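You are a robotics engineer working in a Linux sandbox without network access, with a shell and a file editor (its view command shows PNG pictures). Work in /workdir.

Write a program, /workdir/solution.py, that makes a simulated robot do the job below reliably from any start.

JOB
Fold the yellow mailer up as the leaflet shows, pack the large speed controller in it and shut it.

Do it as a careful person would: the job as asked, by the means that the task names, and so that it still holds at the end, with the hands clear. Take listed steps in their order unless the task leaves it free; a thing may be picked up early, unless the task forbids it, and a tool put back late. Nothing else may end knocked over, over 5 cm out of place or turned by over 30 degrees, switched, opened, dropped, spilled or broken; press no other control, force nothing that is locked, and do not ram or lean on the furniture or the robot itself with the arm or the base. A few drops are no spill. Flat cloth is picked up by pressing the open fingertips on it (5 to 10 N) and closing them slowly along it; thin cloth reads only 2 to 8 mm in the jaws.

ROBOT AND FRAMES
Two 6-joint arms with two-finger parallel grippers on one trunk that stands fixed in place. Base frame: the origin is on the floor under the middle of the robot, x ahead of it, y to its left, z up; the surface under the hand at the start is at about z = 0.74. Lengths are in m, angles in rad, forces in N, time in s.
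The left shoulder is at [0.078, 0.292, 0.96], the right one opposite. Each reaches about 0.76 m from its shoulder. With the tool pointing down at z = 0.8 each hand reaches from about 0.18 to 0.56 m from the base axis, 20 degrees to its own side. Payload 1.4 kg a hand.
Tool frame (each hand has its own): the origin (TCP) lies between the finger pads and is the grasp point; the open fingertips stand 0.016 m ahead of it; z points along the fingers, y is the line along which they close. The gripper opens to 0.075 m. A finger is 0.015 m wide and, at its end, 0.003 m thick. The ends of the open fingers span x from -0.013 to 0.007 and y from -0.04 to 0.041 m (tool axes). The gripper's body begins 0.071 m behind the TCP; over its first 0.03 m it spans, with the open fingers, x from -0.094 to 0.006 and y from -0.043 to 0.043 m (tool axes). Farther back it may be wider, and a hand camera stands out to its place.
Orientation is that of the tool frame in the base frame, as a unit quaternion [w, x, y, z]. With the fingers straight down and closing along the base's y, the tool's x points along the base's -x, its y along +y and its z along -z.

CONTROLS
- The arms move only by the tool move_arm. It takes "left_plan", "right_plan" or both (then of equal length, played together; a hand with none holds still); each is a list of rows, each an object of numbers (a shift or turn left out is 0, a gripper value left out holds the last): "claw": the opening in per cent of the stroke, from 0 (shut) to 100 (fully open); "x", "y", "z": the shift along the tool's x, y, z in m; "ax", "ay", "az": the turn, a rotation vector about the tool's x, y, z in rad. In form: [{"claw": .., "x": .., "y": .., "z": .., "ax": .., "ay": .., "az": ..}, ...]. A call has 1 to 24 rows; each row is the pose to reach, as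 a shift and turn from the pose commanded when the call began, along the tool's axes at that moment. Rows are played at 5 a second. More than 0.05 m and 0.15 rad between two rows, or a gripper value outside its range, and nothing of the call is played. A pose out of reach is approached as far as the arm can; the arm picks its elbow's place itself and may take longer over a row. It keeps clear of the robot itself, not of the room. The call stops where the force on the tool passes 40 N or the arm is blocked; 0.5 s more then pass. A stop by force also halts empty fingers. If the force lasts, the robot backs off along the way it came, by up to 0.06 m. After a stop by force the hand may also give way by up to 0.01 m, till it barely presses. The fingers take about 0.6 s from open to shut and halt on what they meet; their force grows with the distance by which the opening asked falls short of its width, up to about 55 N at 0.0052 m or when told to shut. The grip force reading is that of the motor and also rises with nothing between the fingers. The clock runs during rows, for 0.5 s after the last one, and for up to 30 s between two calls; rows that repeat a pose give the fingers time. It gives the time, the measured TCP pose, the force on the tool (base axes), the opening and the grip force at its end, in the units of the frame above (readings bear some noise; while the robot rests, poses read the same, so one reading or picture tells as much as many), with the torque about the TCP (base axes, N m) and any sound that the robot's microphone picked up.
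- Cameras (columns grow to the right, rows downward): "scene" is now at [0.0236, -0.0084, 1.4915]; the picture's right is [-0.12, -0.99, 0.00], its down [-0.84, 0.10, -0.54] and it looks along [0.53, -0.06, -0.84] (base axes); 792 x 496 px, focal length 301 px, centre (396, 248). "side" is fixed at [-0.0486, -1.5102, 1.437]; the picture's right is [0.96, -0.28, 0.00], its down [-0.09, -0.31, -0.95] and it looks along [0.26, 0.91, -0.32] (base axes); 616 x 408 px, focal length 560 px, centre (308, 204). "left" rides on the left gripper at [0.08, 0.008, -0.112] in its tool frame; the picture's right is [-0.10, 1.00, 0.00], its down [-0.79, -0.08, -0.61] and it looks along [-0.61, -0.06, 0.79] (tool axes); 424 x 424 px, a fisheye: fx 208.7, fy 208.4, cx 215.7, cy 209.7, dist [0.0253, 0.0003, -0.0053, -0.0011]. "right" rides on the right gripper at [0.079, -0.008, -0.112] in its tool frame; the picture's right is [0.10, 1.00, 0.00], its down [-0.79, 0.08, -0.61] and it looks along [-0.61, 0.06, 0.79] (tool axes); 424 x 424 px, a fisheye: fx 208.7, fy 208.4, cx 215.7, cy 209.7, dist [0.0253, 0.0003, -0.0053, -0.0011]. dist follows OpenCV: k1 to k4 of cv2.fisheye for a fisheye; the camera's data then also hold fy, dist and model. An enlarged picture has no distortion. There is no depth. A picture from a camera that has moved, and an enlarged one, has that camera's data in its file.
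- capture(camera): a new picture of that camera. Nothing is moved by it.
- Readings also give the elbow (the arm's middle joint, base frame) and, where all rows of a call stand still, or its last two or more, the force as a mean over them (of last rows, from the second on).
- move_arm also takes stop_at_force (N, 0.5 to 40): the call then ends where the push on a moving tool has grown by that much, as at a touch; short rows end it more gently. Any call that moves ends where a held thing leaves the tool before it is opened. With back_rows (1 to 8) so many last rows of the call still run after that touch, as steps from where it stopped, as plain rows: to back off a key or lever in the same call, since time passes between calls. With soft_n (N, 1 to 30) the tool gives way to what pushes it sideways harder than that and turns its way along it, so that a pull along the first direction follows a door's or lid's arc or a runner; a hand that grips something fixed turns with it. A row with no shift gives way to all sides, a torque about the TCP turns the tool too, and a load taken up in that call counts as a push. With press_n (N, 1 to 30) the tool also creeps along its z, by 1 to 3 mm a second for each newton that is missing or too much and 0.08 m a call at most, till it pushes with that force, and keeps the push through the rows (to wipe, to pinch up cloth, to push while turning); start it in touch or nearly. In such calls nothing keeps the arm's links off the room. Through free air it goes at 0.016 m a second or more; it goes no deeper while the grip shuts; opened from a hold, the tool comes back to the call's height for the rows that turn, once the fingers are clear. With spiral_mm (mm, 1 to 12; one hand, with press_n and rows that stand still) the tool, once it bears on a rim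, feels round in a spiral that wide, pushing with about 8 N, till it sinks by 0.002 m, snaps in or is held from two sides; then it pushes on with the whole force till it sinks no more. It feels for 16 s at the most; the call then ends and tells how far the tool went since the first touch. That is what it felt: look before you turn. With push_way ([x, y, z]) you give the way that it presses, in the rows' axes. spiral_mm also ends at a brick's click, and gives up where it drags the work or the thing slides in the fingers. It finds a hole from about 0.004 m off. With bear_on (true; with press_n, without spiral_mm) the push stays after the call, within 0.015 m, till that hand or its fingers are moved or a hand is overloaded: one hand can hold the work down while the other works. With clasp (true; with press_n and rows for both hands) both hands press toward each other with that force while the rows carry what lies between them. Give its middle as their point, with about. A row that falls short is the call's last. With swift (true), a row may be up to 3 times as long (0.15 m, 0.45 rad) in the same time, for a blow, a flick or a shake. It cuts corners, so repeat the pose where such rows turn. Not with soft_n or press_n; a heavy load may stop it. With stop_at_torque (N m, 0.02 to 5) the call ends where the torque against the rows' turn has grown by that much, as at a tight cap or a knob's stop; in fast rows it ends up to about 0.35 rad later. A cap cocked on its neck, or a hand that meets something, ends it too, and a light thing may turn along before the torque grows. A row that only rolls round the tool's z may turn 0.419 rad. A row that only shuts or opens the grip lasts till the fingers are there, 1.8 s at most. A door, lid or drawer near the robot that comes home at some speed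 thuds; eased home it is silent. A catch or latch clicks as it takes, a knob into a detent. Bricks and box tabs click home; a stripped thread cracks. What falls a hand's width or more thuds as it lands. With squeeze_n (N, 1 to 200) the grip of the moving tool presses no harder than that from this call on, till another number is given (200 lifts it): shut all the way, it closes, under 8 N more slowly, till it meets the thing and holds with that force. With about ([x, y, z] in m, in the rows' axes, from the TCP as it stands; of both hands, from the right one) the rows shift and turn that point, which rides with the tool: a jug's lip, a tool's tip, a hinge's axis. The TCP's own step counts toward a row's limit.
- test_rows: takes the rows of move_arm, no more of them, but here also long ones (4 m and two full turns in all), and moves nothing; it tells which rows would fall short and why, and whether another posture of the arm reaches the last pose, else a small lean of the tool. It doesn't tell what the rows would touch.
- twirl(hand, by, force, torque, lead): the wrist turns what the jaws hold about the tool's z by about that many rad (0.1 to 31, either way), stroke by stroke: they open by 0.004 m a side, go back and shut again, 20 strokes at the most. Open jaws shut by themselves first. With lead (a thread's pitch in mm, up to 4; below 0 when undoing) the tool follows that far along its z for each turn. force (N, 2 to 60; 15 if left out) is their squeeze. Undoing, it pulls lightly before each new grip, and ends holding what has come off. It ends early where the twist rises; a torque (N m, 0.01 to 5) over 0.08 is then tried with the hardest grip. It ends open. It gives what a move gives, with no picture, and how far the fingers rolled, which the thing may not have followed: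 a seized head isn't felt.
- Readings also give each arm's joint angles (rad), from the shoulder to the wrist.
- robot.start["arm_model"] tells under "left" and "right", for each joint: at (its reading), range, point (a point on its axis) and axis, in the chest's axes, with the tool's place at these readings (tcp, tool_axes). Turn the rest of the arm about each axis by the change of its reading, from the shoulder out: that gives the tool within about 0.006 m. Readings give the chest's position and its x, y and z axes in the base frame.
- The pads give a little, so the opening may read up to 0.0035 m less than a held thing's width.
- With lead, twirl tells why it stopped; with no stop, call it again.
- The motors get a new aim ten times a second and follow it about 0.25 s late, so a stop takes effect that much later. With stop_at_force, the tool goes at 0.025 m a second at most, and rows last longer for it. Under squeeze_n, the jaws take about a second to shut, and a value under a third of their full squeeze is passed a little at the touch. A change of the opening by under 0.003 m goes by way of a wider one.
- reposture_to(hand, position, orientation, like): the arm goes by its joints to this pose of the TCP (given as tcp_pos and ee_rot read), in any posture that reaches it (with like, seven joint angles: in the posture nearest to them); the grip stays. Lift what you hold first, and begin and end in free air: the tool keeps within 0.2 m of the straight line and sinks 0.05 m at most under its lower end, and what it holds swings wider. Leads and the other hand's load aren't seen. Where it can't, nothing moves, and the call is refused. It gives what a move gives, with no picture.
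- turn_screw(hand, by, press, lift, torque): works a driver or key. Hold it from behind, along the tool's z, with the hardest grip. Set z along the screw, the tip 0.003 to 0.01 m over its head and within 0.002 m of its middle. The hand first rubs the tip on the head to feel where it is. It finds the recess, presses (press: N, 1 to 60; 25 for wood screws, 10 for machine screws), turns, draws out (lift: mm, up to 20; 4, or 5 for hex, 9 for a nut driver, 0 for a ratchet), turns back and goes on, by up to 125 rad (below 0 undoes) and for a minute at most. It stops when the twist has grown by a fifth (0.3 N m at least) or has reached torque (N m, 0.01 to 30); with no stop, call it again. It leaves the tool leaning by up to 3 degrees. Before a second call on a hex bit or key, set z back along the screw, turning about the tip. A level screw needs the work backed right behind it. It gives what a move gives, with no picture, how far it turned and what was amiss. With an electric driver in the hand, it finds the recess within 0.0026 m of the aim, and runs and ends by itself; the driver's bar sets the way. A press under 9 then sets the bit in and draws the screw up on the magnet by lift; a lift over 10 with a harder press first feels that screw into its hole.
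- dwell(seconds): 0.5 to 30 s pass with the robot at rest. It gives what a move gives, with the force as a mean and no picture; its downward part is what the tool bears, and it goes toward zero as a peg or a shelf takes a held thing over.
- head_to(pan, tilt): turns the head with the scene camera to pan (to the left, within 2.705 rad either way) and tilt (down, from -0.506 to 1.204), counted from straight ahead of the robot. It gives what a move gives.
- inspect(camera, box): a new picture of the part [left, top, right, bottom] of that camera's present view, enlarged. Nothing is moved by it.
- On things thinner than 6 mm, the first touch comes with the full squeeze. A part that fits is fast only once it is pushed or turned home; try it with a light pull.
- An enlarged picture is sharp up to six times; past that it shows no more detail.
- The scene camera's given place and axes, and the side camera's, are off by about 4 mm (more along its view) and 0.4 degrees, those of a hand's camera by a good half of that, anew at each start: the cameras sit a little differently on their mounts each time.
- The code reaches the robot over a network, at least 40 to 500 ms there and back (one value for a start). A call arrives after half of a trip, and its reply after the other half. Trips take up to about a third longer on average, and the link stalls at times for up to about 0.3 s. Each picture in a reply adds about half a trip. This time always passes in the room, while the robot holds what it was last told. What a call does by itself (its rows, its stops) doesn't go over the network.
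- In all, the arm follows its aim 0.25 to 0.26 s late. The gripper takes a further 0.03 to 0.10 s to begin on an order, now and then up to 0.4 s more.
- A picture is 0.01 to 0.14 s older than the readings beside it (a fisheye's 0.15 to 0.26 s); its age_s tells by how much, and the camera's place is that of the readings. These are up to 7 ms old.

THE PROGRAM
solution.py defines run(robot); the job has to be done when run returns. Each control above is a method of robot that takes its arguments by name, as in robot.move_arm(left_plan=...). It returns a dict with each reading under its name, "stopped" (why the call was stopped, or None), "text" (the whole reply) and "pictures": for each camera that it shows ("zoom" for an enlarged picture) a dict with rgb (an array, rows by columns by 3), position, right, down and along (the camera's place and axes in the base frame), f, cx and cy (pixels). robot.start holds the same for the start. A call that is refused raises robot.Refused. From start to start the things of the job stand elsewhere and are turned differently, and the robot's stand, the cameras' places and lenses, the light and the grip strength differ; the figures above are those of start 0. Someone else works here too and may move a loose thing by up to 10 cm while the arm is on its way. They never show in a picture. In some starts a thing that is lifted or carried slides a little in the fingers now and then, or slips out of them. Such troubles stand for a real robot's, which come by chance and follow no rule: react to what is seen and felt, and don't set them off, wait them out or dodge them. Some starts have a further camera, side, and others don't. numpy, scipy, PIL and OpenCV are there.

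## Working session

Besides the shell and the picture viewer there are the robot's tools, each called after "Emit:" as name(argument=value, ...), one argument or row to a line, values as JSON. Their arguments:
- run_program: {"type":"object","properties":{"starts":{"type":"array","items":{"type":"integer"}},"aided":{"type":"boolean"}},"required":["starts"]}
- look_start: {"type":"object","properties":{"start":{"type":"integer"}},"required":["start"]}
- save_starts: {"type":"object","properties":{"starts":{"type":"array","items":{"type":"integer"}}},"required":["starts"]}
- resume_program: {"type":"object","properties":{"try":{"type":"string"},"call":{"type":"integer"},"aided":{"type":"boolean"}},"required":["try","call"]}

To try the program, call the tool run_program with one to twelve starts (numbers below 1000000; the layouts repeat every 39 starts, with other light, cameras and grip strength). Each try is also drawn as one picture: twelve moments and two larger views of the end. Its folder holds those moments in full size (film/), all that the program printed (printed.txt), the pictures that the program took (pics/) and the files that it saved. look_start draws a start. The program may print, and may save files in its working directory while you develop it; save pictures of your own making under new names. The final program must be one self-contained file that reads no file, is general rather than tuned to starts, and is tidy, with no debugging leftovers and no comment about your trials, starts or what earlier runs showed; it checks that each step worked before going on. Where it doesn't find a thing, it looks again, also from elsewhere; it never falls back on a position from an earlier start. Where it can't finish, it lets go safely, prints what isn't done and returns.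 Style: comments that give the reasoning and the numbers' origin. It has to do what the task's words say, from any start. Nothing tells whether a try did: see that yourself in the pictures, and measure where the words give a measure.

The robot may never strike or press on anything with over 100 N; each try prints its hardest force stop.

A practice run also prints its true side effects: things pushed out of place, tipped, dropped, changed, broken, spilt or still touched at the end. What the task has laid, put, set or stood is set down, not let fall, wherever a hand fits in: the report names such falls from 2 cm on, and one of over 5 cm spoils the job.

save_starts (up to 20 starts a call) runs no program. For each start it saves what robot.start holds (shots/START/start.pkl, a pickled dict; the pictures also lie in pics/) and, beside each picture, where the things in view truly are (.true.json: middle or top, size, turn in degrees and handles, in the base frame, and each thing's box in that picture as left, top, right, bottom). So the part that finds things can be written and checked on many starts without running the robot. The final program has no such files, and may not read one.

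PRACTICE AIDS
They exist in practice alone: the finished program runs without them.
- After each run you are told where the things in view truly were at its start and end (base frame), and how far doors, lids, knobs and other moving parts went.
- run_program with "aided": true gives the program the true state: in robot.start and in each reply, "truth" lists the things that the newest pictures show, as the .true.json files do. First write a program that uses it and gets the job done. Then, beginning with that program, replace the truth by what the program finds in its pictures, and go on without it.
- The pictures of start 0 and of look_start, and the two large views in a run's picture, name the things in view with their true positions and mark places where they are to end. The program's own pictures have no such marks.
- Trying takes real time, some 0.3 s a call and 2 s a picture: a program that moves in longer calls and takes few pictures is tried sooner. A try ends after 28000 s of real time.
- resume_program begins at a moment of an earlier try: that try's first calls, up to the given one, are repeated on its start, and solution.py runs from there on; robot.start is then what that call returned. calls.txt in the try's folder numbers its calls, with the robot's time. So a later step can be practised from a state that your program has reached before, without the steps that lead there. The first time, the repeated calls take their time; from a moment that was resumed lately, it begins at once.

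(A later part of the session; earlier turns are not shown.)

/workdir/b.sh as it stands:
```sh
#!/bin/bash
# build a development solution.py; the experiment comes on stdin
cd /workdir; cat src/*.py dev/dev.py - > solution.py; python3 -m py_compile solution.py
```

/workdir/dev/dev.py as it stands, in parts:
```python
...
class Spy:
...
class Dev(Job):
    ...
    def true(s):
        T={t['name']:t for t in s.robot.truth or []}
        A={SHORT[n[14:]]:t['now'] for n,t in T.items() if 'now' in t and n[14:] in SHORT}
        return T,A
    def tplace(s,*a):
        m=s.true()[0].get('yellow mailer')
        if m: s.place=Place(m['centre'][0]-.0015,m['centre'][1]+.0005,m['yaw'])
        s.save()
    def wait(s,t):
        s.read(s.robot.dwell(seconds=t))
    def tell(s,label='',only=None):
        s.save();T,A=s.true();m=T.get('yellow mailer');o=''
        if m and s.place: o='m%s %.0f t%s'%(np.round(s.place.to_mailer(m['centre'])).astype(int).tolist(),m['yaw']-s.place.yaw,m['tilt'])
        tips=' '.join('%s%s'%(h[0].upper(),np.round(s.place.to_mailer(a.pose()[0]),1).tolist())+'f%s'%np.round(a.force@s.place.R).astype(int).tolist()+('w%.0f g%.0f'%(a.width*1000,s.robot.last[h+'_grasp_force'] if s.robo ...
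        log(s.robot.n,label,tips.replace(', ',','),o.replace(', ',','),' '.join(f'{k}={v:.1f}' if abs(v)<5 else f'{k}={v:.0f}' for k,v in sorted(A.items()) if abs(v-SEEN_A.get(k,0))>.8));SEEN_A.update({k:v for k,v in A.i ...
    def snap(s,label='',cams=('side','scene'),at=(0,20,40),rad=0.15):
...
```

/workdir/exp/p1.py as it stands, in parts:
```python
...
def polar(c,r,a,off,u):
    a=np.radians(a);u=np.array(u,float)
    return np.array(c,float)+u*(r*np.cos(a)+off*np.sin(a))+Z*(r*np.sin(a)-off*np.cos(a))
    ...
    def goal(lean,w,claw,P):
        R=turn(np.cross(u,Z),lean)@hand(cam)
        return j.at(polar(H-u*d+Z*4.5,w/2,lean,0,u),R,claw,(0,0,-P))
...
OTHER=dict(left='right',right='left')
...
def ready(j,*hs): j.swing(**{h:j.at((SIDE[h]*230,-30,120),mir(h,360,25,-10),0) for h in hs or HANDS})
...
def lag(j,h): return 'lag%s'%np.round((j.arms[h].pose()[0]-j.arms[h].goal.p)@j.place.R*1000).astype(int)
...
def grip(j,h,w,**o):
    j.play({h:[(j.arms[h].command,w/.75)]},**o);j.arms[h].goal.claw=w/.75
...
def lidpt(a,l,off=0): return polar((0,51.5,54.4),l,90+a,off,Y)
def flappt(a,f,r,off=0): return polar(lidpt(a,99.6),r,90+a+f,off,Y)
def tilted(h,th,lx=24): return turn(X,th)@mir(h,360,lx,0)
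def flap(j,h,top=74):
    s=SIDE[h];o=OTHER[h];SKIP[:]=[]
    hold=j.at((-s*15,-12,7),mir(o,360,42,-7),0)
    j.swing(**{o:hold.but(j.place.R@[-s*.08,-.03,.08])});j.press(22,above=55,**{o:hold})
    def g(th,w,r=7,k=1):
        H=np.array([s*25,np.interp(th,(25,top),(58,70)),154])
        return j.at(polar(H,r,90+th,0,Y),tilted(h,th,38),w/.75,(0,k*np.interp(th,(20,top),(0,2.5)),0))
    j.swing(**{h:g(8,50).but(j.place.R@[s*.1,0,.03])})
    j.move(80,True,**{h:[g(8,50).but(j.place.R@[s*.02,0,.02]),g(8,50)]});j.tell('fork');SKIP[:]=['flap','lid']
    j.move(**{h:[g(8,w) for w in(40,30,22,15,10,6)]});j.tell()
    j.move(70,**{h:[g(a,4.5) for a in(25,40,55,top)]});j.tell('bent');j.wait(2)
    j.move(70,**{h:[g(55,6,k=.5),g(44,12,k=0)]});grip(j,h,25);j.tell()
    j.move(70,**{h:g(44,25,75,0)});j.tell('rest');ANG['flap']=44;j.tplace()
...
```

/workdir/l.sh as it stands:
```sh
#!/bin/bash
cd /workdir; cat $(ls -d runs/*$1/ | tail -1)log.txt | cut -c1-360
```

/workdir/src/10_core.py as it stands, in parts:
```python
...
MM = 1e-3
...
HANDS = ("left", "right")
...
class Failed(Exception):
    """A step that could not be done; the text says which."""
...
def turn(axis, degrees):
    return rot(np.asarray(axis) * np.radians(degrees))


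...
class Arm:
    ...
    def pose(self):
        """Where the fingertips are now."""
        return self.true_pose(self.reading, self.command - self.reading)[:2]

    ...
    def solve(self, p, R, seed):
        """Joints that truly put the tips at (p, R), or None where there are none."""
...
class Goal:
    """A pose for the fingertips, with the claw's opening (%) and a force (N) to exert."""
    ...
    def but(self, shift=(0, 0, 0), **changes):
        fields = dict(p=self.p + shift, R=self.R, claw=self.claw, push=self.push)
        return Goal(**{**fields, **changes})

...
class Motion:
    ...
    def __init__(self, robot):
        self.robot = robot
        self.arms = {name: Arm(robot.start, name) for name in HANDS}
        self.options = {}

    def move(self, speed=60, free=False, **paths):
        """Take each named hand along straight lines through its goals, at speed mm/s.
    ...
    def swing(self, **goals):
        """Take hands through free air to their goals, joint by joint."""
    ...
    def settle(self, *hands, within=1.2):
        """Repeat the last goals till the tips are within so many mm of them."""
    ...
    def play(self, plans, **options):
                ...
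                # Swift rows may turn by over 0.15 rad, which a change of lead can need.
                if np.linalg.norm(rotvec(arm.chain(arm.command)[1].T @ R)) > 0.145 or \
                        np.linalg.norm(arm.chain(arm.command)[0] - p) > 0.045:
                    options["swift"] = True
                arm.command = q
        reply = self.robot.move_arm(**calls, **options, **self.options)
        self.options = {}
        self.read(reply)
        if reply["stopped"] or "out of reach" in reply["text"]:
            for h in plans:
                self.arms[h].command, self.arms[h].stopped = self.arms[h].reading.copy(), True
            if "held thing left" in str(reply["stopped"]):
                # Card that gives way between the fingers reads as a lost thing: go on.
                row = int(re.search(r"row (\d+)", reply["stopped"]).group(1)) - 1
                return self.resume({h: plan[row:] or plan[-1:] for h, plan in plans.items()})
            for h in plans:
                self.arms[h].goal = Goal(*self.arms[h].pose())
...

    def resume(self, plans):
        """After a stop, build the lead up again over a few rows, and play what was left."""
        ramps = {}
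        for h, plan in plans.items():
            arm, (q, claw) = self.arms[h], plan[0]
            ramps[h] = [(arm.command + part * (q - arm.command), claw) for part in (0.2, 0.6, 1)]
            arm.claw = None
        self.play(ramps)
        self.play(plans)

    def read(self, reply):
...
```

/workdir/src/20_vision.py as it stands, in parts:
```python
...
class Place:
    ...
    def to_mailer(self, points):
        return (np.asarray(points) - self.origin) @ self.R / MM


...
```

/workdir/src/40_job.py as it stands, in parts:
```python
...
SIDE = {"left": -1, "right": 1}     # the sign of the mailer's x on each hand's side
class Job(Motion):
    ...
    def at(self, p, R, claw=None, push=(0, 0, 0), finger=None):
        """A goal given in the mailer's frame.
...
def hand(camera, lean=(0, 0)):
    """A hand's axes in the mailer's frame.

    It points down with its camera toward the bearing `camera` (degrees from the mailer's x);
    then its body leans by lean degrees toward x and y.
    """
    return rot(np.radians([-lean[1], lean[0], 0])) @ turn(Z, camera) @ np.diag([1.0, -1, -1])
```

```bash
cd /workdir && cat src/20_vision.py src/30_mailer.py src/40_job.py dev/dev.py
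```

```text
# ---------------------------------------------------------------- pictures

class Picture:
    """A picture with its camera: place p, axes R (columns right, down, along) and lens."""

    def __init__(self, data):
        self.rgb = np.asarray(data["rgb"], np.float32)
        self.p = np.array(data["position"], float)
        self.R = rot(rotvec(np.column_stack([data["right"], data["down"], data["along"]])))
        self.focal = np.array([data["f"], data.get("fy", data["f"])])
        self.centre = np.array([data["cx"], data["cy"]]) - 0.5     # pixel centres are whole
        self.dist = data["dist"] if data.get("model") == "fisheye" else None
        self.size = np.array(self.rgb.shape[1::-1])

    def project(self, points, nudge=None):
        """Pixels of base-frame points; nudge shifts and turns the camera first."""
        p, R = (self.p, self.R) if nudge is None else (self.p + nudge[:3], rot(nudge[3:]) @ self.R)
        local = (np.asarray(points) - p) @ R
        across, depth = local[..., :2], local[..., 2:]
        if self.dist is None:
            return self.centre + self.focal * across / np.maximum(depth, 1e-3)
        radius = np.linalg.norm(across, axis=-1, keepdims=True) + 1e-12
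        angle = np.arctan2(radius, depth)
        bent = angle * np.polyval([*self.dist[::-1], 1], np.minimum(angle, 1.4) ** 2)
        return self.centre + self.focal * across * bent / radius

    def on_plane(self, pixels, height):
        """Where the rays of a pinhole picture's pixels meet a level plane."""
        flat = (np.asarray(pixels, float) - self.centre) / self.focal
        rays = np.concatenate([flat, np.ones_like(flat[..., :1])], axis=-1) @ self.R.T
        return self.p + rays * (height - self.p[2]) / rays[..., 2:]

    def sample(self, pixels, image=None):
        """Colours at a grid of pixels; black outside the picture."""
        return cv2.remap(self.rgb if image is None else image, pixels.astype(np.float32), None,
                         cv2.INTER_LINEAR)

    def nudge(self, nudge):
        self.p, self.R = self.p + nudge[:3], rot(nudge[3:]) @ self.R


def is_yellow(rgb):
    """Card is far poorer in blue than the beige table, under any of the room's lights."""
    r, g, b = np.moveaxis(rgb, -1, 0)
    return (g - b > 0.33 * r) & (g > 0.55 * r) & (g < 1.02 * r) & (r > 35)


# ---------------------------------------------------------------- the flat blank

# The mailer's frame: origin on the table under the middle of its floor, x toward its right
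# wall, y toward the lid, z up; in mm.  Half of the outline, measured on an enlarged picture.
CARD = 3.0
HALF_OUTLINE = [
    (0, -93.7), (5.3, -95), (9.3, -99), (10.7, -104.4), (80, -104.4), (80, -102.8),
    (102.5, -100.8), (126.9, -86.9), (126.9, -58.7), (123.2, -55), (80, -55), (80, -51.5),
    (83.3, -51.5), (89, -52.9), (136.3, -52.9), (136.3, -48.6), (143.1, -48.6), (193.7, -45.7),
    (193.7, -10.5), (196.2, -8.5), (196.2, 8.5), (193.7, 10.5), (193.7, 45.7), (143.1, 48.6),
    (136.3, 48.6), (136.3, 52.9), (89, 52.9), (83.3, 51.5), (80, 51.5), (80, 55), (123.2, 55),
    (126.9, 58.7), (126.9, 86.9), (102.5, 100.8), (80, 102.8), (80, 104.4), (72.4, 104.4),
    (72.4, 108), (80, 109), (87, 112.3), (94, 117.6), (101.5, 125.8), (109.3, 136.9),
    (115.8, 149.3), (115.8, 182.5), (72.4, 198), (72.4, 204.3), (67.3, 204.3), (67.3, 229.5),
    (65.5, 238), (60.7, 245.3), (53.8, 249.9), (45.2, 251.5)]
OUTLINE = np.array(HALF_OUTLINE + [(-x, y) for x, y in HALF_OUTLINE[:0:-1]], np.float32)


class Place:
    """Where the mailer's floor lies on the table: base-frame x, y (m) and turn (degrees)."""

    def __init__(self, x, y, yaw):
        self.x, self.y, self.yaw = x, y, yaw
        self.origin, self.R = np.array([x, y, TABLE]), turn(Z, yaw)

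    def to_base(self, points):
        return np.asarray(points) * MM @ self.R.T + self.origin

    def to_mailer(self, points):
        return (np.asarray(points) - self.origin) @ self.R / MM


def outline_samples():
    """Points on the flat blank's upper edge that border on open table, and their normals."""
    points, normals = [], []
    for a, b in zip(OUTLINE, np.roll(OUTLINE, -1, axis=0)):
        length, along = np.linalg.norm(b - a), unit(b - a)
        out = np.array([along[1], -along[0]])
        for s in np.linspace(2.5, length - 2.5, int(length / 3)) if length > 6 else ():
            p = a + s * along
            on_tab = abs(p[0]) > 190 and abs(p[1]) < 13
            if not on_tab and all(cv2.pointPolygonTest(OUTLINE, tuple(p + out * d), False) < 0
                                  for d in (1, 3, 6, 9)):
                points.append([*p, CARD])
                normals.append([*out, 0])
    return np.array(points), np.array(normals)


RIM_POINTS, RIM_NORMALS = outline_samples()


def top_view(picture, cell, height=TABLE):
    """The table seen from above: rows run along the base's x, columns along its y."""
    xs, ys = np.arange(-0.1, 1.0, cell), np.arange(-0.7, 0.8, cell)
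    grid = np.stack([*np.meshgrid(xs, ys, indexing="ij"), np.full((len(xs), len(ys)), height)], -1)
    return picture.sample(picture.project(grid)), grid


def search_blank(picture):
    """Best match of the blank's outline with the yellow on the table, and its share."""
    cell, half = 5, 60
    view, grid = top_view(picture, cell * MM)
    yellow = is_yellow(view).astype(np.float32)
    best = (-1, None)
    for yaw in range(-180, 180, 3):
        shape = np.zeros((2 * half + 1,) * 2, np.uint8)
        corners = OUTLINE @ turn(Z, yaw)[:2, :2].T / cell + half
        cv2.fillPoly(shape, [np.round(corners[:, ::-1] * 16).astype(np.int32)], 1, shift=4)
        # Yellow counts for a match inside the outline, and against it just outside.
        pattern = 2 * shape.astype(np.float32) - cv2.dilate(shape, np.ones((9, 9), np.uint8))
        _, score, _, (col, row) = cv2.minMaxLoc(cv2.matchTemplate(yellow, pattern, cv2.TM_CCORR))
        if score / shape.sum() > best[0]:
            best = score / shape.sum(), Place(*grid[row + half, col + half, :2], yaw)
    return best


def find_rim(picture, place, reach):
    """Look across the expected outline, reach pixels each way, for yellow giving way to table.

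    Gives which samples were found, their pixels and the directions looked along.
    """
    pixels = picture.project(place.to_base(RIM_POINTS))
    along = picture.project(place.to_base(RIM_POINTS + 0.1 * np.cross(Z, RIM_NORMALS))) - pixels
    out = unit(np.column_stack([-along[:, 1], along[:, 0]]))
    steps = np.arange(-reach - 4, reach + 4.1, 0.5)
    r, g, b = np.moveaxis(picture.sample(pixels[:, None] + steps[:, None] * out[:, None]), -1, 0)
    beige = (r[:, -1] > 60) & (g[:, -1] - b[:, -1] < 0.3 * r[:, -1])
    if beige.sum() < 10:
        return np.zeros(len(pixels), bool), pixels, out
    # This mix of green and blue is nil on the table and on anything dark.
    yellow = g - np.median(g[beige, -1] / (b[beige, -1] + 1)) * b
    share = yellow / (r + 8)
    drop = -gaussian_filter1d(yellow, 2, axis=1, order=1)
    fits = ((np.roll(share, 7, 1) > 0.22) & (np.roll(share, -7, 1) < 0.15)
            & (np.roll(r, -7, 1) > 0.5 * np.roll(r, 7, 1)))
    at = 8 + (drop * fits)[:, 8:-8].argmax(axis=1)
    rows = np.arange(len(at))
    before, peak, after = (drop[rows, at + i] for i in (-1, 0, 1))
    found = fits[rows, at] & (peak > 1.5) & (peak >= before) & (peak >= after)
    fine = np.clip(0.5 * (before - after) / (before - 2 * peak + after - 1e-9), -1, 1)
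    return found, pixels + (steps[at] + 0.5 * fine)[:, None] * out, out


def fit_camera(picture, place, reaches):
    """Correct a hand camera's pose from the flat blank; gives how many samples agree."""
    points = place.to_base(RIM_POINTS)
    for reach in reaches:
        found, pixels, out = find_rim(picture, place, reach)

        def misses(nudge):
            off = np.sum((picture.project(points, nudge) - pixels) * out, axis=1)[found]
            return np.r_[off, nudge * reach * [5, 5, 5, 1, 1, 1]]
        fit = least_squares(misses, np.zeros(6), loss="cauchy", f_scale=reach / 8)
        picture.nudge(fit.x)
    return int(np.sum(np.abs(fit.fun[:-6]) < 0.7))


def fit_blank(picture, place, reaches, free_camera=False):
    """Refine the flat blank's place in a scene picture; gives it and the share that agrees.

    With free_camera, the blank's known size and shape also correct the camera's pose, within
    its stated error of 4 mm and 0.4 degrees.
    """
    doubt = np.repeat([5 * MM, 0.007], 3) * free_camera
    given = picture.p, picture.R
    x = np.r_[place.x, place.y, place.yaw, np.zeros(6)]
    for reach in reaches:
        found, pixels, out = find_rim(picture, place, reach)
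        picture.p, picture.R = given

        def misses(x):
            seen = picture.project(Place(*x[:3]).to_base(RIM_POINTS), x[3:] * doubt)
            return np.r_[np.sum((seen - pixels) * out, axis=1)[found], np.tile(x[3:] * 0.1, 25)]
        fit = least_squares(misses, x, loss="cauchy", f_scale=max(reach / 8, 0.5), x_scale="jac")
        x, place = fit.x, Place(*fit.x[:3])
        picture.nudge(x[3:] * doubt)
    return place, np.sum(np.abs(fit.fun[:-150]) < 1) / len(found)


# ---------------------------------------------------------------- the folding mailer

def panel_table():
    """Each panel's parent, its direction and hinge distance from the middle, and its shape."""
    def both_x(half):
        return half + [(-x, y) for x, y in half[::-1]]

    def both_y(half):
        return half + [(x, -y) for x, y in half[::-1]]
    panels = {
        "floor": (None, Y, 0, both_x([(83.3, -51.5), (83.3, 51.5)])),
        "front": ("floor", -Y, 51.5, both_x([(5.3, -95), (10.7, -104.4), (80, -104.4),
                                             (80, -51.5)])),
        "back": ("floor", Y, 51.5, both_x([(80, 51.5), (80, 104.4)])),
        "lid": ("back", Y, 104.4, both_x([(72.2, 104.4), (72.2, 204)])),
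        "flap": ("lid", Y, 204, both_x([(67.3, 204), *HALF_OUTLINE[-5:]]))}
    ear = [(80, 55), (123.2, 55), (126.9, 58.7), (126.9, 86.9), (102.5, 100.8), (80, 102.8)]
    for side, s in (("left", -1), ("right", 1)):
        for name, parent, hinge, shape in (
                ("front ear", "front", 80, [(x, -y) for x, y in ear[::-1]]),
                ("back ear", "back", 80, ear),
                ("outer", "floor", 83.3, both_y([(83.3, -51.5), (89, -52.9), (136.3, -52.9)])),
                ("top", side + " outer", 136.3, both_y([(136.3, -48.6), (143.1, -48.6)])),
                ("inner", side + " top", 143.1, both_y([(143.1, -48.6), (193.7, -45.7)])),
                ("wing", "lid", 72.2, HALF_OUTLINE[-15:-6])):
            panels[f"{side} {name}"] = parent, s * X, hinge, [(s * x, y) for x, y in shape[::s]]
    return panels


PANELS = panel_table()


def panel_frames(angles):
    """For each panel the (R, t) that takes its flat points to where the folds put them."""
    frames = {}
    for name, (parent, out, hinge, _) in PANELS.items():
        R, t = frames.get(parent, (np.eye(3), np.zeros(3)))
        fold, pivot = turn(np.cross(out, Z), angles.get(name, 0)), out * hinge + Z * CARD / 2
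        frames[name] = R @ fold, t + R @ (pivot - fold @ pivot)
    return frames


# ---------------------------------------------------------------- the job

DOWN = np.diag([-1.0, 1, -1])       # fingers straight down, closing along the base's y
STROKE = 75.0                       # mm between the fully open fingers
SIDE = {"left": -1, "right": 1}     # the sign of the mailer's x on each hand's side


class Job(Motion):
    def __init__(self, robot):
        super().__init__(robot)
        self.scene = Picture(robot.start["pictures"]["scene"])
        self.scene_error = np.zeros(6)
        self.place = None

    def look(self, points, margin=6):
        """An enlarged scene picture that holds these base-frame points."""
        pixels = self.scene.project(points)
        low = np.clip(pixels.min(axis=0) - margin, 0, self.scene.size - 20)
        high = np.clip(pixels.max(axis=0) + margin, low + 20, self.scene.size)
        reply = self.robot.inspect(camera="scene", box=[int(v) for v in (*low, *high)])
        picture = Picture(reply["pictures"]["zoom"])
        picture.nudge(self.scene_error)
        return picture

    def hand_picture(self, hand):
        picture = Picture(self.robot.capture(camera=hand)["pictures"][hand])
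        picture.p, picture.R = self.arms[hand].camera_pose()
        return picture

    def park(self, *hands):
        self.swing(**{h: Goal([0.25, -0.38 * SIDE[h], 0.98], DOWN, 0) for h in hands or HANDS})

    def find_blank(self):
        self.scene = Picture(self.robot.capture(camera="scene")["pictures"]["scene"])
        share, place = search_blank(self.scene)
        picture = self.look(place.to_base(RIM_POINTS), 12)
        p, R = picture.p, picture.R
        self.place, share2 = fit_blank(picture, place, (30, 15, 6, 3), free_camera=True)
        self.scene_error = np.r_[picture.p - p, rotvec(picture.R @ R.T)]
        log("blank", share, share2, vars(self.place)["origin"], self.place.yaw, self.scene_error*1000)

    def calibrate(self):
        views = [(0, 60, 130, 0, 0, 20), (30, 20, 110, 35, 0, 70), (-20, 80, 90, 10, -20, 0),
                 (60, 0, 90, 40, 10, 30), (0, 30, 80, 0, 10, 90), (80, 60, 90, 20, -25, 50),
                 (20, 60, 80, 30, 0, -20), (0, 20, 70, 10, 0, 40)]
        for h in HANDS:
            s, arm = SIDE[h], self.arms[h]
            for i, (out, ahead, up, roll, pitch, yaw) in enumerate(views):
                goal = Goal(self.place.origin + np.array([ahead, -s * out, up]) * MM,
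                            turn(X, s * roll) @ turn(Y, pitch) @ turn(Z, s * yaw) @ DOWN)
                if arm.solve(goal.p, goal.R, arm.joints()) is None:
                    continue
                self.swing(**{h: goal})
                self.sight(h, first=i < 2)
            self.park(h)

    def sight(self, h, first=False):
        arm = self.arms[h]
        picture = self.hand_picture(h)
        p, R = picture.p, picture.R
        tip = R.T @ (arm.pose()[0] - p)
        count = fit_camera(picture, self.place, (25, 14, 7, 3, 3) if first else (10, 5, 3, 3))
        log("sight", h, count, "tip miss", (picture.p + picture.R @ tip - arm.pose()[0]) * 1000)
        if count > 100:
            arm.learn(picture.p, picture.R)

    def at(self, p, R, claw=None, push=(0, 0, 0), finger=None):
        """A goal given in the mailer's frame.

        With finger, p is not between the fingertips but on the one that lies that way.
        """
        if finger is not None:
            p = p - R[:, 1] * np.sign(R[:, 1] @ finger) * STROKE * claw / 200
        return Goal(self.place.to_base(p), self.place.R @ R, claw, self.place.R @ push)

    def press(self, force, above=45, within=5, **goals):
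        """Set hands down from above, gently, and then bear down with force."""
        self.swing(**{h: g.but(Z * above * MM) for h, g in goals.items()})
        self.move(70, True, **{h: g.but(Z * 6 * MM) for h, g in goals.items()})
        self.settle(*goals, within=within)
        self.move(15, **{h: [g, g.but(push=-Z * force / 2), g.but(push=-Z * force)]
                         for h, g in goals.items()})

    def lift(self, *hands, by=50, claw=None):
        """Ease off, then rise."""
        goals = {h: self.arms[h].goal.but(claw=claw) for h in hands}
        self.move(70, **{h: [g.but(push=g.push * part) for part in (0.6, 0.3, 0.1, 0)]
                         + [g.but(Z * by * MM, push=(0, 0, 0))] for h, g in goals.items()})


def hand(camera, lean=(0, 0)):
    """A hand's axes in the mailer's frame.

    It points down with its camera toward the bearing `camera` (degrees from the mailer's x);
    then its body leans by lean degrees toward x and y.
    """
    return rot(np.radians([-lean[1], lean[0], 0])) @ turn(Z, camera) @ np.diag([1.0, -1, -1])

# ================= development only
import pickle, json, os, time, traceback
np.set_printoptions(precision=1, suppress=True, linewidth=200)
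_LOG=None;SEEN_A={};SEEN_P={};CKS={}
import lzma
def log(*a):
    global _LOG
    if _LOG is None: _LOG=open('log.txt','a')
    print(*[round(float(x),3) if isinstance(x,(float,np.floating)) else x for x in a],file=_LOG,flush=True)
SHORT={'front wall':'F','back wall':'B','lid':'lid','tuck flap':'flap'}
for s_ in('left','right'):
    for a_,b_ in {'outer wall':'O','wall top':'T','inner wall':'I','front ear':'fe','back ear':'be','lid wing':'w'}.items(): SHORT[s_+' '+a_]=s_[0]+b_
class Spy:
    def __init__(s,robot,n=0):
        s.r=robot;s.start=robot.start;s.Refused=robot.Refused;s.n=n;s.truth=robot.start.get('truth');s.clock=0;s.last=None
    def __getattr__(s,name):
        f=getattr(s.r,name)
        def g(**k):
            r=f(**k);s.n+=1
            if r.get('truth'): s.truth=r['truth']
            s.clock=r.get('clock',s.clock)
            if name in('move_arm','dwell'):
                s.last=r
                ex=[l for l in r['text'].split('\n') if not l.startswith(('clock','left_','right_','chest','head','left joints','right joints'))]
                if ex: log('  !!',s.n,[e[:330 if 'reach' in e else 45 if 'held thing' in e else 110] for e in ex if not e.startswith('stops so far')])
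            return r
        return g
class Dev(Job):
    rec=None;options={}
    def __init__(s,robot):
        super().__init__(Spy(robot));s.rec=[]
    def save(s,name=None):
        d={k:v for k,v in vars(s).items() if k not in('robot','rec')}
        def plain(o):
            if type(o).__module__==Job.__module__: return ('__obj__',type(o).__name__,plain(vars(o)))
            if isinstance(o,dict): return {k:plain(v) for k,v in o.items() if k!='rgb'}
            if isinstance(o,list): return [plain(v) for v in o]
            return o
        CKS[s.robot.n]=pickle.dumps(plain(d))
        if name: log('CHECKPOINT',name,'call',s.robot.n,'t',s.robot.clock)
    @classmethod
    def load(cls,robot,path):
        if isinstance(path,str): n,d=pickle.load(open('/workdir/runs/'+path,'rb'))
        else:
            import glob;n=path[1];d=pickle.loads(pickle.loads(lzma.decompress(open(glob.glob('/workdir/runs/%03d_*/cks.pkl'%path[0])[0],'rb').read()))[n])
        def back(o):
            if isinstance(o,tuple) and len(o)==3 and isinstance(o[0],str) and o[0]=='__obj__':
                x=object.__new__(globals()[o[1]]);vars(x).update(back(o[2]));return x
            if isinstance(o,dict): return {k:back(v) for k,v in o.items()}
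            if isinstance(o,list): return [back(v) for v in o]
            return o
        s=object.__new__(cls);vars(s).update(back(d));s.robot=Spy(robot,n);s.rec=[]
        for a in s.arms.values():
            if not hasattr(a,'stopped'): a.stopped=False
        return s
    def true(s):
        T={t['name']:t for t in s.robot.truth or []}
        A={SHORT[n[14:]]:t['now'] for n,t in T.items() if 'now' in t and n[14:] in SHORT}
        return T,A
    def tplace(s,*a):
        m=s.true()[0].get('yellow mailer')
        if m: s.place=Place(m['centre'][0]-.0015,m['centre'][1]+.0005,m['yaw'])
        s.save()
    def wait(s,t):
        s.read(s.robot.dwell(seconds=t))
    def tell(s,label='',only=None):
        s.save();T,A=s.true();m=T.get('yellow mailer');o=''
        if m and s.place: o='m%s %.0f t%s'%(np.round(s.place.to_mailer(m['centre'])).astype(int).tolist(),m['yaw']-s.place.yaw,m['tilt'])
        tips=' '.join('%s%s'%(h[0].upper(),np.round(s.place.to_mailer(a.pose()[0]),1).tolist())+'f%s'%np.round(a.force@s.place.R).astype(int).tolist()+('w%.0f g%.0f'%(a.width*1000,s.robot.last[h+'_grasp_force'] if s.robot.last else 0) if a.width>.002 else '') for h,a in s.arms.items() if a.pose()[0][2]<0.96 and np.linalg.norm(a.pose()[0]-SEEN_P.get(h,0))>.0015 or a.pose()[0][2]<0.85 and a.width>.002);SEEN_P.update({h:a.pose()[0] for h,a in s.arms.items()})
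        log(s.robot.n,label,tips.replace(', ',','),o.replace(', ',','),' '.join(f'{k}={v:.1f}' if abs(v)<5 else f'{k}={v:.0f}' for k,v in sorted(A.items()) if abs(v-SEEN_A.get(k,0))>.8));SEEN_A.update({k:v for k,v in A.items() if abs(v-SEEN_A.get(k,0))>.8})
    def snap(s,label='',cams=('side','scene'),at=(0,20,40),rad=0.15):
        p=s.place.to_base(at);ims=[]
        for c in cams:
            if c in HANDS: im=s.robot.capture(camera=c)['pictures'][c]['rgb']
            else:
                if c=='side' and not hasattr(s,'sidecam'): s.sidecam=Picture(s.robot.capture(camera='side')['pictures']['side'])
                cam=s.scene if c=='scene' else s.sidecam
                u,v=cam.project(p);r=rad*cam.focal[0]/((p-cam.p)@cam.R[:,2]);W,H=cam.size
                im=s.robot.inspect(camera=c,box=[int(max(0,u-r)),int(max(0,v-r*.66)),int(min(W,u+r)),int(min(H,v+r*.66))])['pictures']['zoom']['rgb']
            ims.append(cv2.resize(np.asarray(im),None,fx=400/im.shape[0],fy=400/im.shape[0],interpolation=cv2.INTER_AREA))
        im=np.ascontiguousarray((255*(np.hstack(ims)[...,::-1]/255.)**.75).astype('u1'));cv2.putText(im,f'{s.robot.n} {label}',(5,25),0,.9,(255,255,0),2)
        cv2.imwrite(f'snap_{s.robot.n:04d}.jpg',im);s.tell('snap '+str(label))
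    def follow(s,tracks,*a,**k):
        before={h:s.arms[h].joints() for h in tracks}
        super().follow(tracks,*a,**k)
        for h,t in tracks.items():
            a=s.arms[h];s.rec.append(dict(h=h,n=s.robot.n,before=before[h],track=np.array([q for q,_ in t]),joints=a.joints(),reading=a.reading,command=a.command,force=a.force,push=a.goal.push,err=a.pose()[0]-a.goal.p))
        s.save()
def run(robot):
    j=Dev.load(robot,RESUME) if RESUME else Dev(robot)
    try: experiment(j)
    except Exception as e: log('EXC',[(f.name,f.lineno) for f in traceback.extract_tb(e.__traceback__)[1:]],repr(e)[:200])
    open('cks.pkl','wb').write(lzma.compress(pickle.dumps(CKS),preset=1))
    pickle.dump(j.rec,open('rec.pkl','wb'))
RESUME=None;ANG={};SKIP=[]
```

```bash
cd /workdir && cat tools/dry.py tools/show.py; cat /tmp/e.py; ls runs | tail -5
```

```text
# offline kinematic dry run of solution.py's experiment
import sys,pickle,re,glob
src=open('/workdir/solution.py').read();exec(src);exec(open('/workdir/tools/geom.py').read())
def log(*a): pass
SEEN=set()
class FakeRobot:
    start={};Refused=Exception
    def __getattr__(s,n): return lambda **k: {'text':''}
def clearances(j,qs,ws):
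    out={};P={};Lk={}
    for h in HANDS:
        a=j.arms[h];p,R=a.chain(qs[h])[:2];P[h]=cloud(p,R,ws[h]);Lk[h]=links(a,qs[h])
    ll=cKDTree(Lk['left']).query(Lk['right'])[0].min()-105
    gl=min(cKDTree(Lk['left']).query(P['right'][::3])[0].min(),cKDTree(Lk['right']).query(P['left'][::3])[0].min())-55
    return min(ll,gl),min(deck(P[h]).min() for h in HANDS)-10
class Dry(Dev):
    worst=np.array([999.,999])
    def tell(s,*a,**k): pass
    def snap(s,*a,**k): pass
    def save(s,*a,**k): pass
    def read(s,*a): pass
    def tplace(s,*a):
        if a: s.place=Place(*a)
    def find_blank(s,*a): pass
    def play(s,plans,**o):
        for i in range(len(next(iter(plans.values())))):
            for h in plans:
                s.arms[h].command=plans[h][i][0]
                if plans[h][i][1] is not None: s.arms[h].claw=plans[h][i][1];s.arms[h].width=.00075*plans[h][i][1]
                if s.options.get('squeeze_n',200)<100: s.arms[h].width=.06
            if i%2==0: s.worst=np.minimum(s.worst,clearances(s,{h:s.arms[h].command for h in HANDS},{h:s.arms[h].width*1000 for h in HANDS}))
        s.options={}
    def follow(s,tracks,*a,**k):
        s.worst=np.array([999.,999]);Job.follow(s,tracks,False);gg=(999,);bx=(999,);lim=9;lag=0;tb=999
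        n=len(next(iter(tracks.values())))
        for i in list(range(0,n,2))+[n-1]:
            for h in tracks: s.arms[h].reading=tracks[h][i][0]
            P={h:cloud(*s.arms[h].true_pose(s.arms[h].reading)[:2],s.arms[h].width*1000) for h in HANDS}
            d,ix=cKDTree(P['left']).query(P['right'],distance_upper_bound=60);k=d.argmin()
            if d[k]<gg[0]: gg=(round(d[k]),str(gripper(s.arms['left'].width*1000)[1][ix[k]]),str(gripper(s.arms['right'].width*1000)[1][k]))
            for h in tracks:
                a=s.arms[h]
                if ANG:
                    p,R=a.true_pose(a.reading)[:2];bx=min(bx,box_clear(s.place.to_mailer(p),s.place.R.T@R,a.width*1000,ANG,SKIP+['floor'],14)+(h[0],),key=lambda x:x[0])
                    bx=min(bx,(round(min(v.min() for v in panel_dist(s.place.to_mailer(links(a,a.reading)/1000),ANG).values())-42),'LINK',h[0]),key=lambda x:x[0])
                lim=min(lim,np.abs(a.limits-a.reading[:,None]).min());tb=min(tb,P[h][gripper(a.width*1000)[0][:,2]<-30,2].min()-740)
        fr=[f for f in traceback.extract_stack() if f.filename=='<string>' and f.name not in('move','swing','follow','run','press','lift','settle')]
        bad=s.worst.min()<5 or gg[0]<12 or lim<.08 or tb<8 or bx[0]<4
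        if (bad and fr[-1].lineno not in SEEN) or '-v' in sys.argv: SEEN.add(fr[-1].lineno);print('BAD' if bad else 'ok ','keep %.0f deck %.0f table %.0f lim %.2f'%(*s.worst,tb,lim),gg if gg[0]<999 else '',bx if bx[0]<10 else '',src.split('\n')[fr[-1].lineno-1].strip()[:60])
if __name__=='__main__':
    j=Dry.load(FakeRobot(),RESUME or '009_start28/ck_placed.pkl')
    try: experiment(j);print('dry done')
    except Failed as e:
        fr=[f for f in traceback.extract_tb(e.__traceback__) if f.filename=='<string>' and f.name not in('move','swing','follow','press','lift')]
        print(e,src.split('\n')[fr[-1].lineno-1].strip()[:140])
import sys,glob,cv2,numpy as np,os
# usage: show.py [run-suffix] [first] [last] ; montage of snap_*.jpg
a=sys.argv[1:]
d=sorted(glob.glob('/workdir/runs/*'+(a[0] if a and a[0]!='.' else '')+'/'))[-1]
fs=sorted(glob.glob(d+'snap_*.jpg'))
if len(a)>1: fs=[f for f in fs if int(a[1])<=int(f[-8:-4])<=int(a[2])]
H=int(os.environ.get('H',270));W=int(os.environ.get('W',1260))
ims=[cv2.imread(f) for f in fs] or [np.zeros((400,10,3),'u1')];ims=[cv2.resize(i,None,fx=H/i.shape[0],fy=H/i.shape[0],interpolation=cv2.INTER_AREA)[:H,:W] for i in ims]
rows=[[]]
for i in ims:
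    if sum(k.shape[1] for k in rows[-1])+i.shape[1]>W: rows.append([])
    rows[-1].append(i)
rows=[np.hstack(r) for r in rows];w=max(r.shape[1] for r in rows)
cv2.imwrite('/workdir/view/a.png',np.vstack([np.pad(r,((0,0),(0,w-r.shape[1]),(0,0))) for r in rows]));print(d,len(fs))
RESUME=(56,306)
ANG.update({'front':90,'back':88,**{f'{h} {k}':90 for h in HANDS for k in('front ear','back ear','outer','top','inner','wing')}})
def experiment(j):
    flap(j,'left');wedge(j,'left');shut(j,'left')
056_start28
057_start28
058_start28
059_start28
060_start28
```

```bash
cd /workdir && python3 - <<'PYEOF'
s=open('src/10_core.py').read()
a=s.index('        if reply["stopped"] or "out of reach" in reply["text"]:')
b=s.index('    def resume(self, plans):')
s=s[:a]+'''        self.heard += re.findall(r"heard: (\\w+)", reply["text"])
        if reply["stopped"] or "out of reach" in reply["text"]:
            # A stop resets the commands of both arms, also of one that only holds.
            row = re.search(r"row (\\d+)", str(reply["stopped"]))
            rest = {h: plan[int(row.group(1)) - 1 if row else -1:] or plan[-1:]
                    for h, plan in plans.items()}
            count = len(next(iter(rest.values())))
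            for h, arm in self.arms.items():
                rest.setdefault(h, [(arm.command, arm.claw)] * count)
                arm.command, arm.stopped = arm.reading.copy(), True
            if "held thing left" in str(reply["stopped"]) and not self.carrying:
                # Card that gives way between the fingers reads as a lost thing: go on.
                return self.resume(rest)
            for arm in self.arms.values():
                arm.goal = Goal(*arm.pose())
            raise Failed(reply["stopped"] or "a hand fell short")

'''+s[b:]
s=s.replace('''        self.options = {}

    def move(''','''        self.options = {}           # for the next call of move_arm
        self.heard = []
        self.carrying = False

    def move(''')
open('src/10_core.py','w').write(s)
s=open('dev/dev.py').read()
s=s.replace("s.robot=Spy(robot,n);s.rec=[]\n","s.robot=Spy(robot,n);s.rec=[];s.heard=[];s.carrying=False\n")
open('dev/dev.py','w').write(s)
s=open('exp/p1.py').read()
open('exp/old060.py','w').write(s)
s=s[:s.index('def flap(j')]
open('exp/p1.py','w').write(s)
PYEOF
cat > exp/p2.py <<'EOF'
def pack(j,c=(0.524,-0.156,98)):
    h='right';R=turn(Z,c[2]+180)@hand(0,(25,0));cam=turn(Z,c[2]+180)@X
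    g=Goal(np.array([c[0],c[1],.749])+cam*.008,R,100)
    j.swing(right=g.but(Z*.08));j.move(60,True,right=g.but(Z*.04));j.settle(h);j.move(40,True,right=g);j.settle(h);j.tell('around')
    j.options=dict(squeeze_n=25);grip(j,h,0);j.snap('grip',('side',),at=j.place.to_mailer(g.p),rad=.1);j.carrying=True
    j.move(80,right=g.but(Z*.09,claw=0));Rb=hand(270,(0,-25))
    j.move(120,True,right=[j.at((120,-85,90),Rb),j.at((0,-75,90),Rb)]);j.move(60,True,right=j.at((0,-8,80),Rb));j.settle(h);j.snap('over',('side',),at=(0,0,60),rad=.15)
    j.move(40,True,right=j.at((0,-8,20),Rb));j.move(15,right=[j.at((0,-8,11),Rb),j.at((0,-8,11),Rb,push=(0,0,-2))]);j.tell('down');j.carrying=False
    j.options=dict(squeeze_n=200);grip(j,h,60);j.move(60,right=j.at((0,-20,80),Rb));j.snap('packed',('scene',),at=(0,0,40),rad=.12)
    j.move(120,right=j.at((150,-70,110),Rb));ready(j,'right');j.tplace()
def flap(j,h,top=80):
    s=SIDE[h];SKIP[:]=[]
    def g(th,w,r=7,k=1):
        H=np.array([s*10,np.interp(th,(25,top),(58,68)),154])
        return j.at(polar(H,r,90+th,0,Y),tilted(h,th,38),w/.75,(0,0,-k*np.interp(th,(20,top),(0,3))))
    j.swing(**{h:g(8,50).but(j.place.R@[s*.1,0,.04])})
    j.move(80,True,**{h:[g(8,50).but(j.place.R@[s*.02,0,.03]),g(8,50)]});j.tell('fork');SKIP[:]=['flap','lid']
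    j.move(**{h:[g(8,w) for w in(40,30,22,15,10,6)]});j.tell()
    j.move(70,**{h:[g(a,4.5) for a in(25,40,55,top)]});j.tell('bent');j.wait(2)
    j.move(70,**{h:[g(55,6,k=.5),g(44,12,k=0)]});grip(j,h,25);j.tell()
    j.move(70,**{h:g(44,25,75,0)});j.tell('rest');ANG['flap']=42;j.tplace()
def shut(j,h):
    s=SIDE[h];o=OTHER[h];bias=np.zeros(3);SKIP[:]=['flap']
    def g(a,f,k=1,r=40,off=3,w=50):
        P=flappt(a,f,r,off);A=lidpt(0,0);B=lidpt(a,99.6)
        # force whose moments about both hinges match their yield
        M=np.array([[-(P-A)[2],(P-A)[1]],[-(P-B)[2],(P-B)[1]]])*MM
        F=np.linalg.solve(M,[.22,.14])
        return j.at(P+[s*10,0,0],tilted(h,np.interp(a,(0,66),(15,32)),30),w/.75,k*(np.r_[0,F]+bias),finger=-Y)
    j.move(80,True,**{h:[g(3,42,0,70,25),g(3,42,0,40,20),g(3,42,0,40,7)]});j.settle(h);j.tell('over')
    def go(*S):
        ANG.update(lid=S[-1][0],flap=S[-1][1]);j.move(30,**{h:[g(*a) for a in S]});j.snap('%s %s F%s'%(S[-1][:2],lag(j,h),j.arms[h].goal.push@j.place.R),('side',),at=(0,0,100),rad=.15)
        bias[:]+=(j.arms[h].goal.p-j.arms[h].pose()[0])@j.place.R*80
    go((5,46,0),(15,54,.3),(22,62,.5))
    stop=j.at((-s*10,59,5),tilted(o,-25,30),0)
    j.swing(**{o:stop.but(j.place.R@[-s*.16,.03,.06])});j.move(100,True,**{o:[stop.but(j.place.R@[0,.02,.03]),stop.but(Z*.006)]});j.settle(o)
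    j.move(15,**{o:[stop,stop.but(push=-Z*8)]});j.tell('backstop')
    go((30,78,.8));go((40,97));go((50,112));go((58,117));go((66,118))
    if j.true()[1].get('flap',120)<100: return
    SKIP[:]=['flap','lid']
    top=lambda a,w,F,l=80:j.at(lidpt(a,l,4)+[s*10,0,0],tilted(h,32,30),w/.75,(0,0,-F),finger=Y)
    j.move(20,**{h:[top(71,50,3),top(73,55,3)]});j.tell('released')
    j.move(30,**{h:[top(80,55,5),top(91,55,9)]});j.snap('down',('side',),at=(0,0,90),rad=.17);j.wait(2)
    j.move(60,**{h:[top(91,55,0),top(91,55,0).but(j.place.R@[0,-.03,.05])]});j.tell('off');j.wait(5);j.snap('end',('side',),at=(0,0,90),rad=.17)
EOF
cat > /tmp/e.py <<'EOF'
RESUME=(56,306)
ANG.update({'front':90,'back':88,**{f'{h} {k}':90 for h in HANDS for k in('front ear','back ear','outer','top','inner','wing')}})
def experiment(j):
    pack(j);flap(j,'right');shut(j,'right')
EOF
cat exp/p1.py exp/p2.py /tmp/e.py | ./b.sh; python3 tools/dry.py
```

```text
BAD keep 184 deck 117 table 124 lim 0.03   j.move(70,**{h:[g(a,4.5) for a in(25,40,55,top)]});j.tell('b
the left hand cannot reach [0.481, 0.227, 0.805] j.swing(**{o:stop.but(j.place.R@[-s*.16,.03,.06])});j.move(100,True,**{o:[stop.but(j.place.R@[0,.02,.03]),stop.but(Z*.006)]});j.settle(o)
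```

```bash
cd /workdir && sed -i 's/stop=j.at((-s\*10,59,5),tilted(o,-25,30),0)/stop=j.at((-s*22,62,5),mir(o,270,48,3),0)/; s/P+\[s\*10,0,0\]/P+[-s*5,0,0]/; s/lidpt(a,l,4)+\[s\*10,0,0\]/lidpt(a,l,4)+[-s*5,0,0]/' exp/p2.py && cat exp/p1.py exp/p2.py /tmp/e.py | ./b.sh; python3 tools/dry.py
```

```text
BAD keep 184 deck 117 table 124 lim 0.03   j.move(70,**{h:[g(a,4.5) for a in(25,40,55,top)]});j.tell('b
BAD keep 74 deck 159 table 24 lim 0.42  (3.0, 'back', [6, -6, -16], 'l') j.swing(**{o:stop.but(j.place.R@[-s*.16,.03,.06])});j.move(1
BAD keep 77 deck 159 table 18 lim 0.65  (3.1, 'back', [6, -6, -16], 'l') j.move(15,**{o:[stop,stop.but(push=-Z*8)]});j.tell('backstop
dry done
```

Emit:
resume_program(
  try="056_start28",
  call=306,
  aided=true,
)

```text
start 28: the program ran to its end; ended at 812 s after 38 calls; force stops 0; side effects: return box flap is still touched; picture: runs/061_start28/film.png
truly, at the start (base frame, m): yellow mailer middle [0.406, 0.127, 0.741], turned -70.0 degrees; large speed controller middle [0.524, -0.156, 0.758], turned 98.0 degrees; yellow mailer inside top [0.41, 0.128, 0.743], turned -70.0 degrees; blue plug middle [0.372, -0.531, 0.746], turned -180.0 degrees; orange plug middle [0.317, -0.531, 0.746], turned -180.0 degrees; blue lead middle [0.375, -0.415, 0.743]; orange lead middle [0.32, -0.415, 0.743]; red plug middle [0.262, -0.529, 0.746], turned -180.0 degrees; red lead middle [0.265, -0.415, 0.743]; yellow mailer left front ear middle [0.299, 0.197, 0.741], turned to -0.0 degrees (shut 90.0, open 0.0); yellow mailer left outer wall middle [0.369, 0.23, 0.741], turned to -0.0 degrees (shut 90.0, open 0.0); yellow mailer front wall middle [0.333, 0.1, 0.741], turned to 0.0 degrees (shut 90.0, open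 0.0); blue plug middle [0.372, -0.298, 0.746], turned 0.0 degrees; yellow mailer left wall top middle [0.359, 0.258, 0.741], turned to -0.0 degrees (shut 90.0, open 0.0); orange plug middle [0.317, -0.298, 0.746], turned 0.0 degrees; yellow mailer left inner wall middle [0.349, 0.285, 0.741], turned to -0.0 degrees (shut 90.0, open 0.0)
truly, at the end (base frame, m): yellow mailer middle [0.459, 0.045, 0.742], turned -107.0 degrees; large speed controller middle [0.503, -0.226, 0.758], turned 91.0 degrees; yellow mailer inside top [0.463, 0.044, 0.743], turned -107.0 degrees; yellow mailer tuck flap middle [0.428, 0.054, 0.885], turned to 6.9 degrees (shut 90.0, open 0.0); yellow mailer lid middle [0.476, 0.04, 0.832], turned to 39.3 degrees (shut 90.0, open 0.0); yellow mailer right lid wing middle [0.441, -0.024, 0.82], turned to 93.9 degrees (shut 90.0, open 0.0); yellow mailer left lid wing middle [0.482, 0.112, 0.82], turned to 93.1 degrees (shut 90.0, open 0.0); yellow mailer right wall top middle [0.436, -0.032, 0.795], turned to 82.9 degrees (shut 90.0, open 0.0); yellow mailer left wall top middle [0.482, 0.122, 0.795], turned to 82.7 degrees (shut 90.0, open 0.0); yellow mailer front wall middle [0.41, 0.06, 0.768], turned to 89.9 degrees (shut 90.0, open 0.0); yellow mailer back wall middle [0.508, 0.03, 0.768], turned to 91.4 degrees (shut 90.0, open 0.0); yellow mailer right inner wall middle [0.437, -0.028, 0.77], turned to 96.2 degrees (shut 90.0, open 0.0); yellow mailer right outer wall middle [0.435, -0.035, 0.768], turned to 89.5 degrees (shut 90.0, open 0.0); yellow mailer left inner wall middle [0.481, 0.118, 0.77], turned to 96.5 degrees (shut 90.0, open 0.0); yellow mailer left outer wall middle [0.483, 0.125, 0.768], turned to 89.5 degrees (shut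 90.0, open 0.0); mailer leaflet middle [0.752, 0.139, 0.873], turned -98.0 degrees
truly, parts that move: yellow mailer left front ear turns from 90 (shut) to 0 (open) degrees: -0 at the start, -0 to 89.4 on the way, 89.4 at the end; yellow mailer left outer wall turns from 90 (shut) to 0 (open) degrees: -0 at the start, -0 to 89.5 on the way, 89.5 at the end; yellow mailer front wall turns from 90 (shut) to 0 (open) degrees: 0 at the start, 0 to 89.9 on the way, 89.9 at the end; yellow mailer left wall top turns from 90 (shut) to 0 (open) degrees: -0 at the start, -0 to 82.7 on the way, 82.7 at the end; yellow mailer left inner wall turns from 90 (shut) to 0 (open) degrees: -0 at the start, -0 to 96.5 on the way, 96.5 at the end; yellow mailer right wall top turns from 90 (shut) to 0 (open) degrees: 82.9 at the start, 82.9 to 82.9 on the way, 82.9 at the end; yellow mailer right lid wing turns from 90 (shut) to 0 (open) degrees: 94 at the start, 93.9 to 94 on the way, 93.9 at the end; yellow mailer right outer wall turns from 90 (shut) to 0 (open) degrees: 89.5 at the start, 89.5 to 89.5 on the way, 89.5 at the end
```

```bash
cd /workdir && ./l.sh; python3 tools/show.py
```

```text
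315 around L[-234.1,-31.3,116.1]f[1,3,0] R[221.1,119.9,9.2]f[0,5,-2]w75 g0 m[1,1,1] 0 t0 B=87 F=90 lI=96 lO=90 lT=83 lid=1.3 lw=93 rI=96 rO=90 rT=83 rw=94
317 snap grip R[220.9,122.4,10.3]f[-1,5,-1] m[1,1,1] 0 t0 
321 snap over R[-0.3,-8.3,79.3]f[4,-5,-1] m[1,1,1] 0 t0 flap=1.3 lfe=89
323 down R[-0.6,-6.6,13.9]f[-2,1,1] m[1,1,1] 0 t0 rbe=89
326 snap packed R[-2.4,-18.9,81.1]f[1,0,-3]w60 g0 m[1,1,1] 0 t0 rfe=89
330 fork R[10.5,56.8,160.6]f[0,1,1]w50 g0 m[1,1,1] 0 t0 
331   m[2,4,2] 1 t0 flap=4.0
  !! 332 ['stopped in row 10 (right hand): the held thin']
334 bent L[-235.2,-36.6,117.8]f[0,2,0] R[14.3,49.3,129.9]f[0,0,3]w4 g2 m[5,104,11] 1 t11 B=92 flap=13 lid=46
337  R[13.6,54.7,154.0]f[-1,1,-3]w25 g0 m[11,61,1] -19 t0 flap=7 lid=24
338 rest R[10.9,8.8,207.8]f[-3,4,0]w25 g0 m[11,61,1] -19 t0 
342 over R[-5.4,44.6,190.8]f[-7,4,2]w50 g0 m[0,2,1] 0 t0 
344 snap (22, 62) lag[ 4 -5 -5] F[ 0.   0.3 -1.8] R[-0.6,-6.8,157.6]f[-5,3,2]w50 g0 m[0,2,2] 0 t0 lid=39
EXC [('experiment', 1034), ('shut', 1022), ('swing', 266)] Failed('the left hand cannot reach [0.599, 0.193, 0.805]')
/workdir/runs/061_start28/ 4
```

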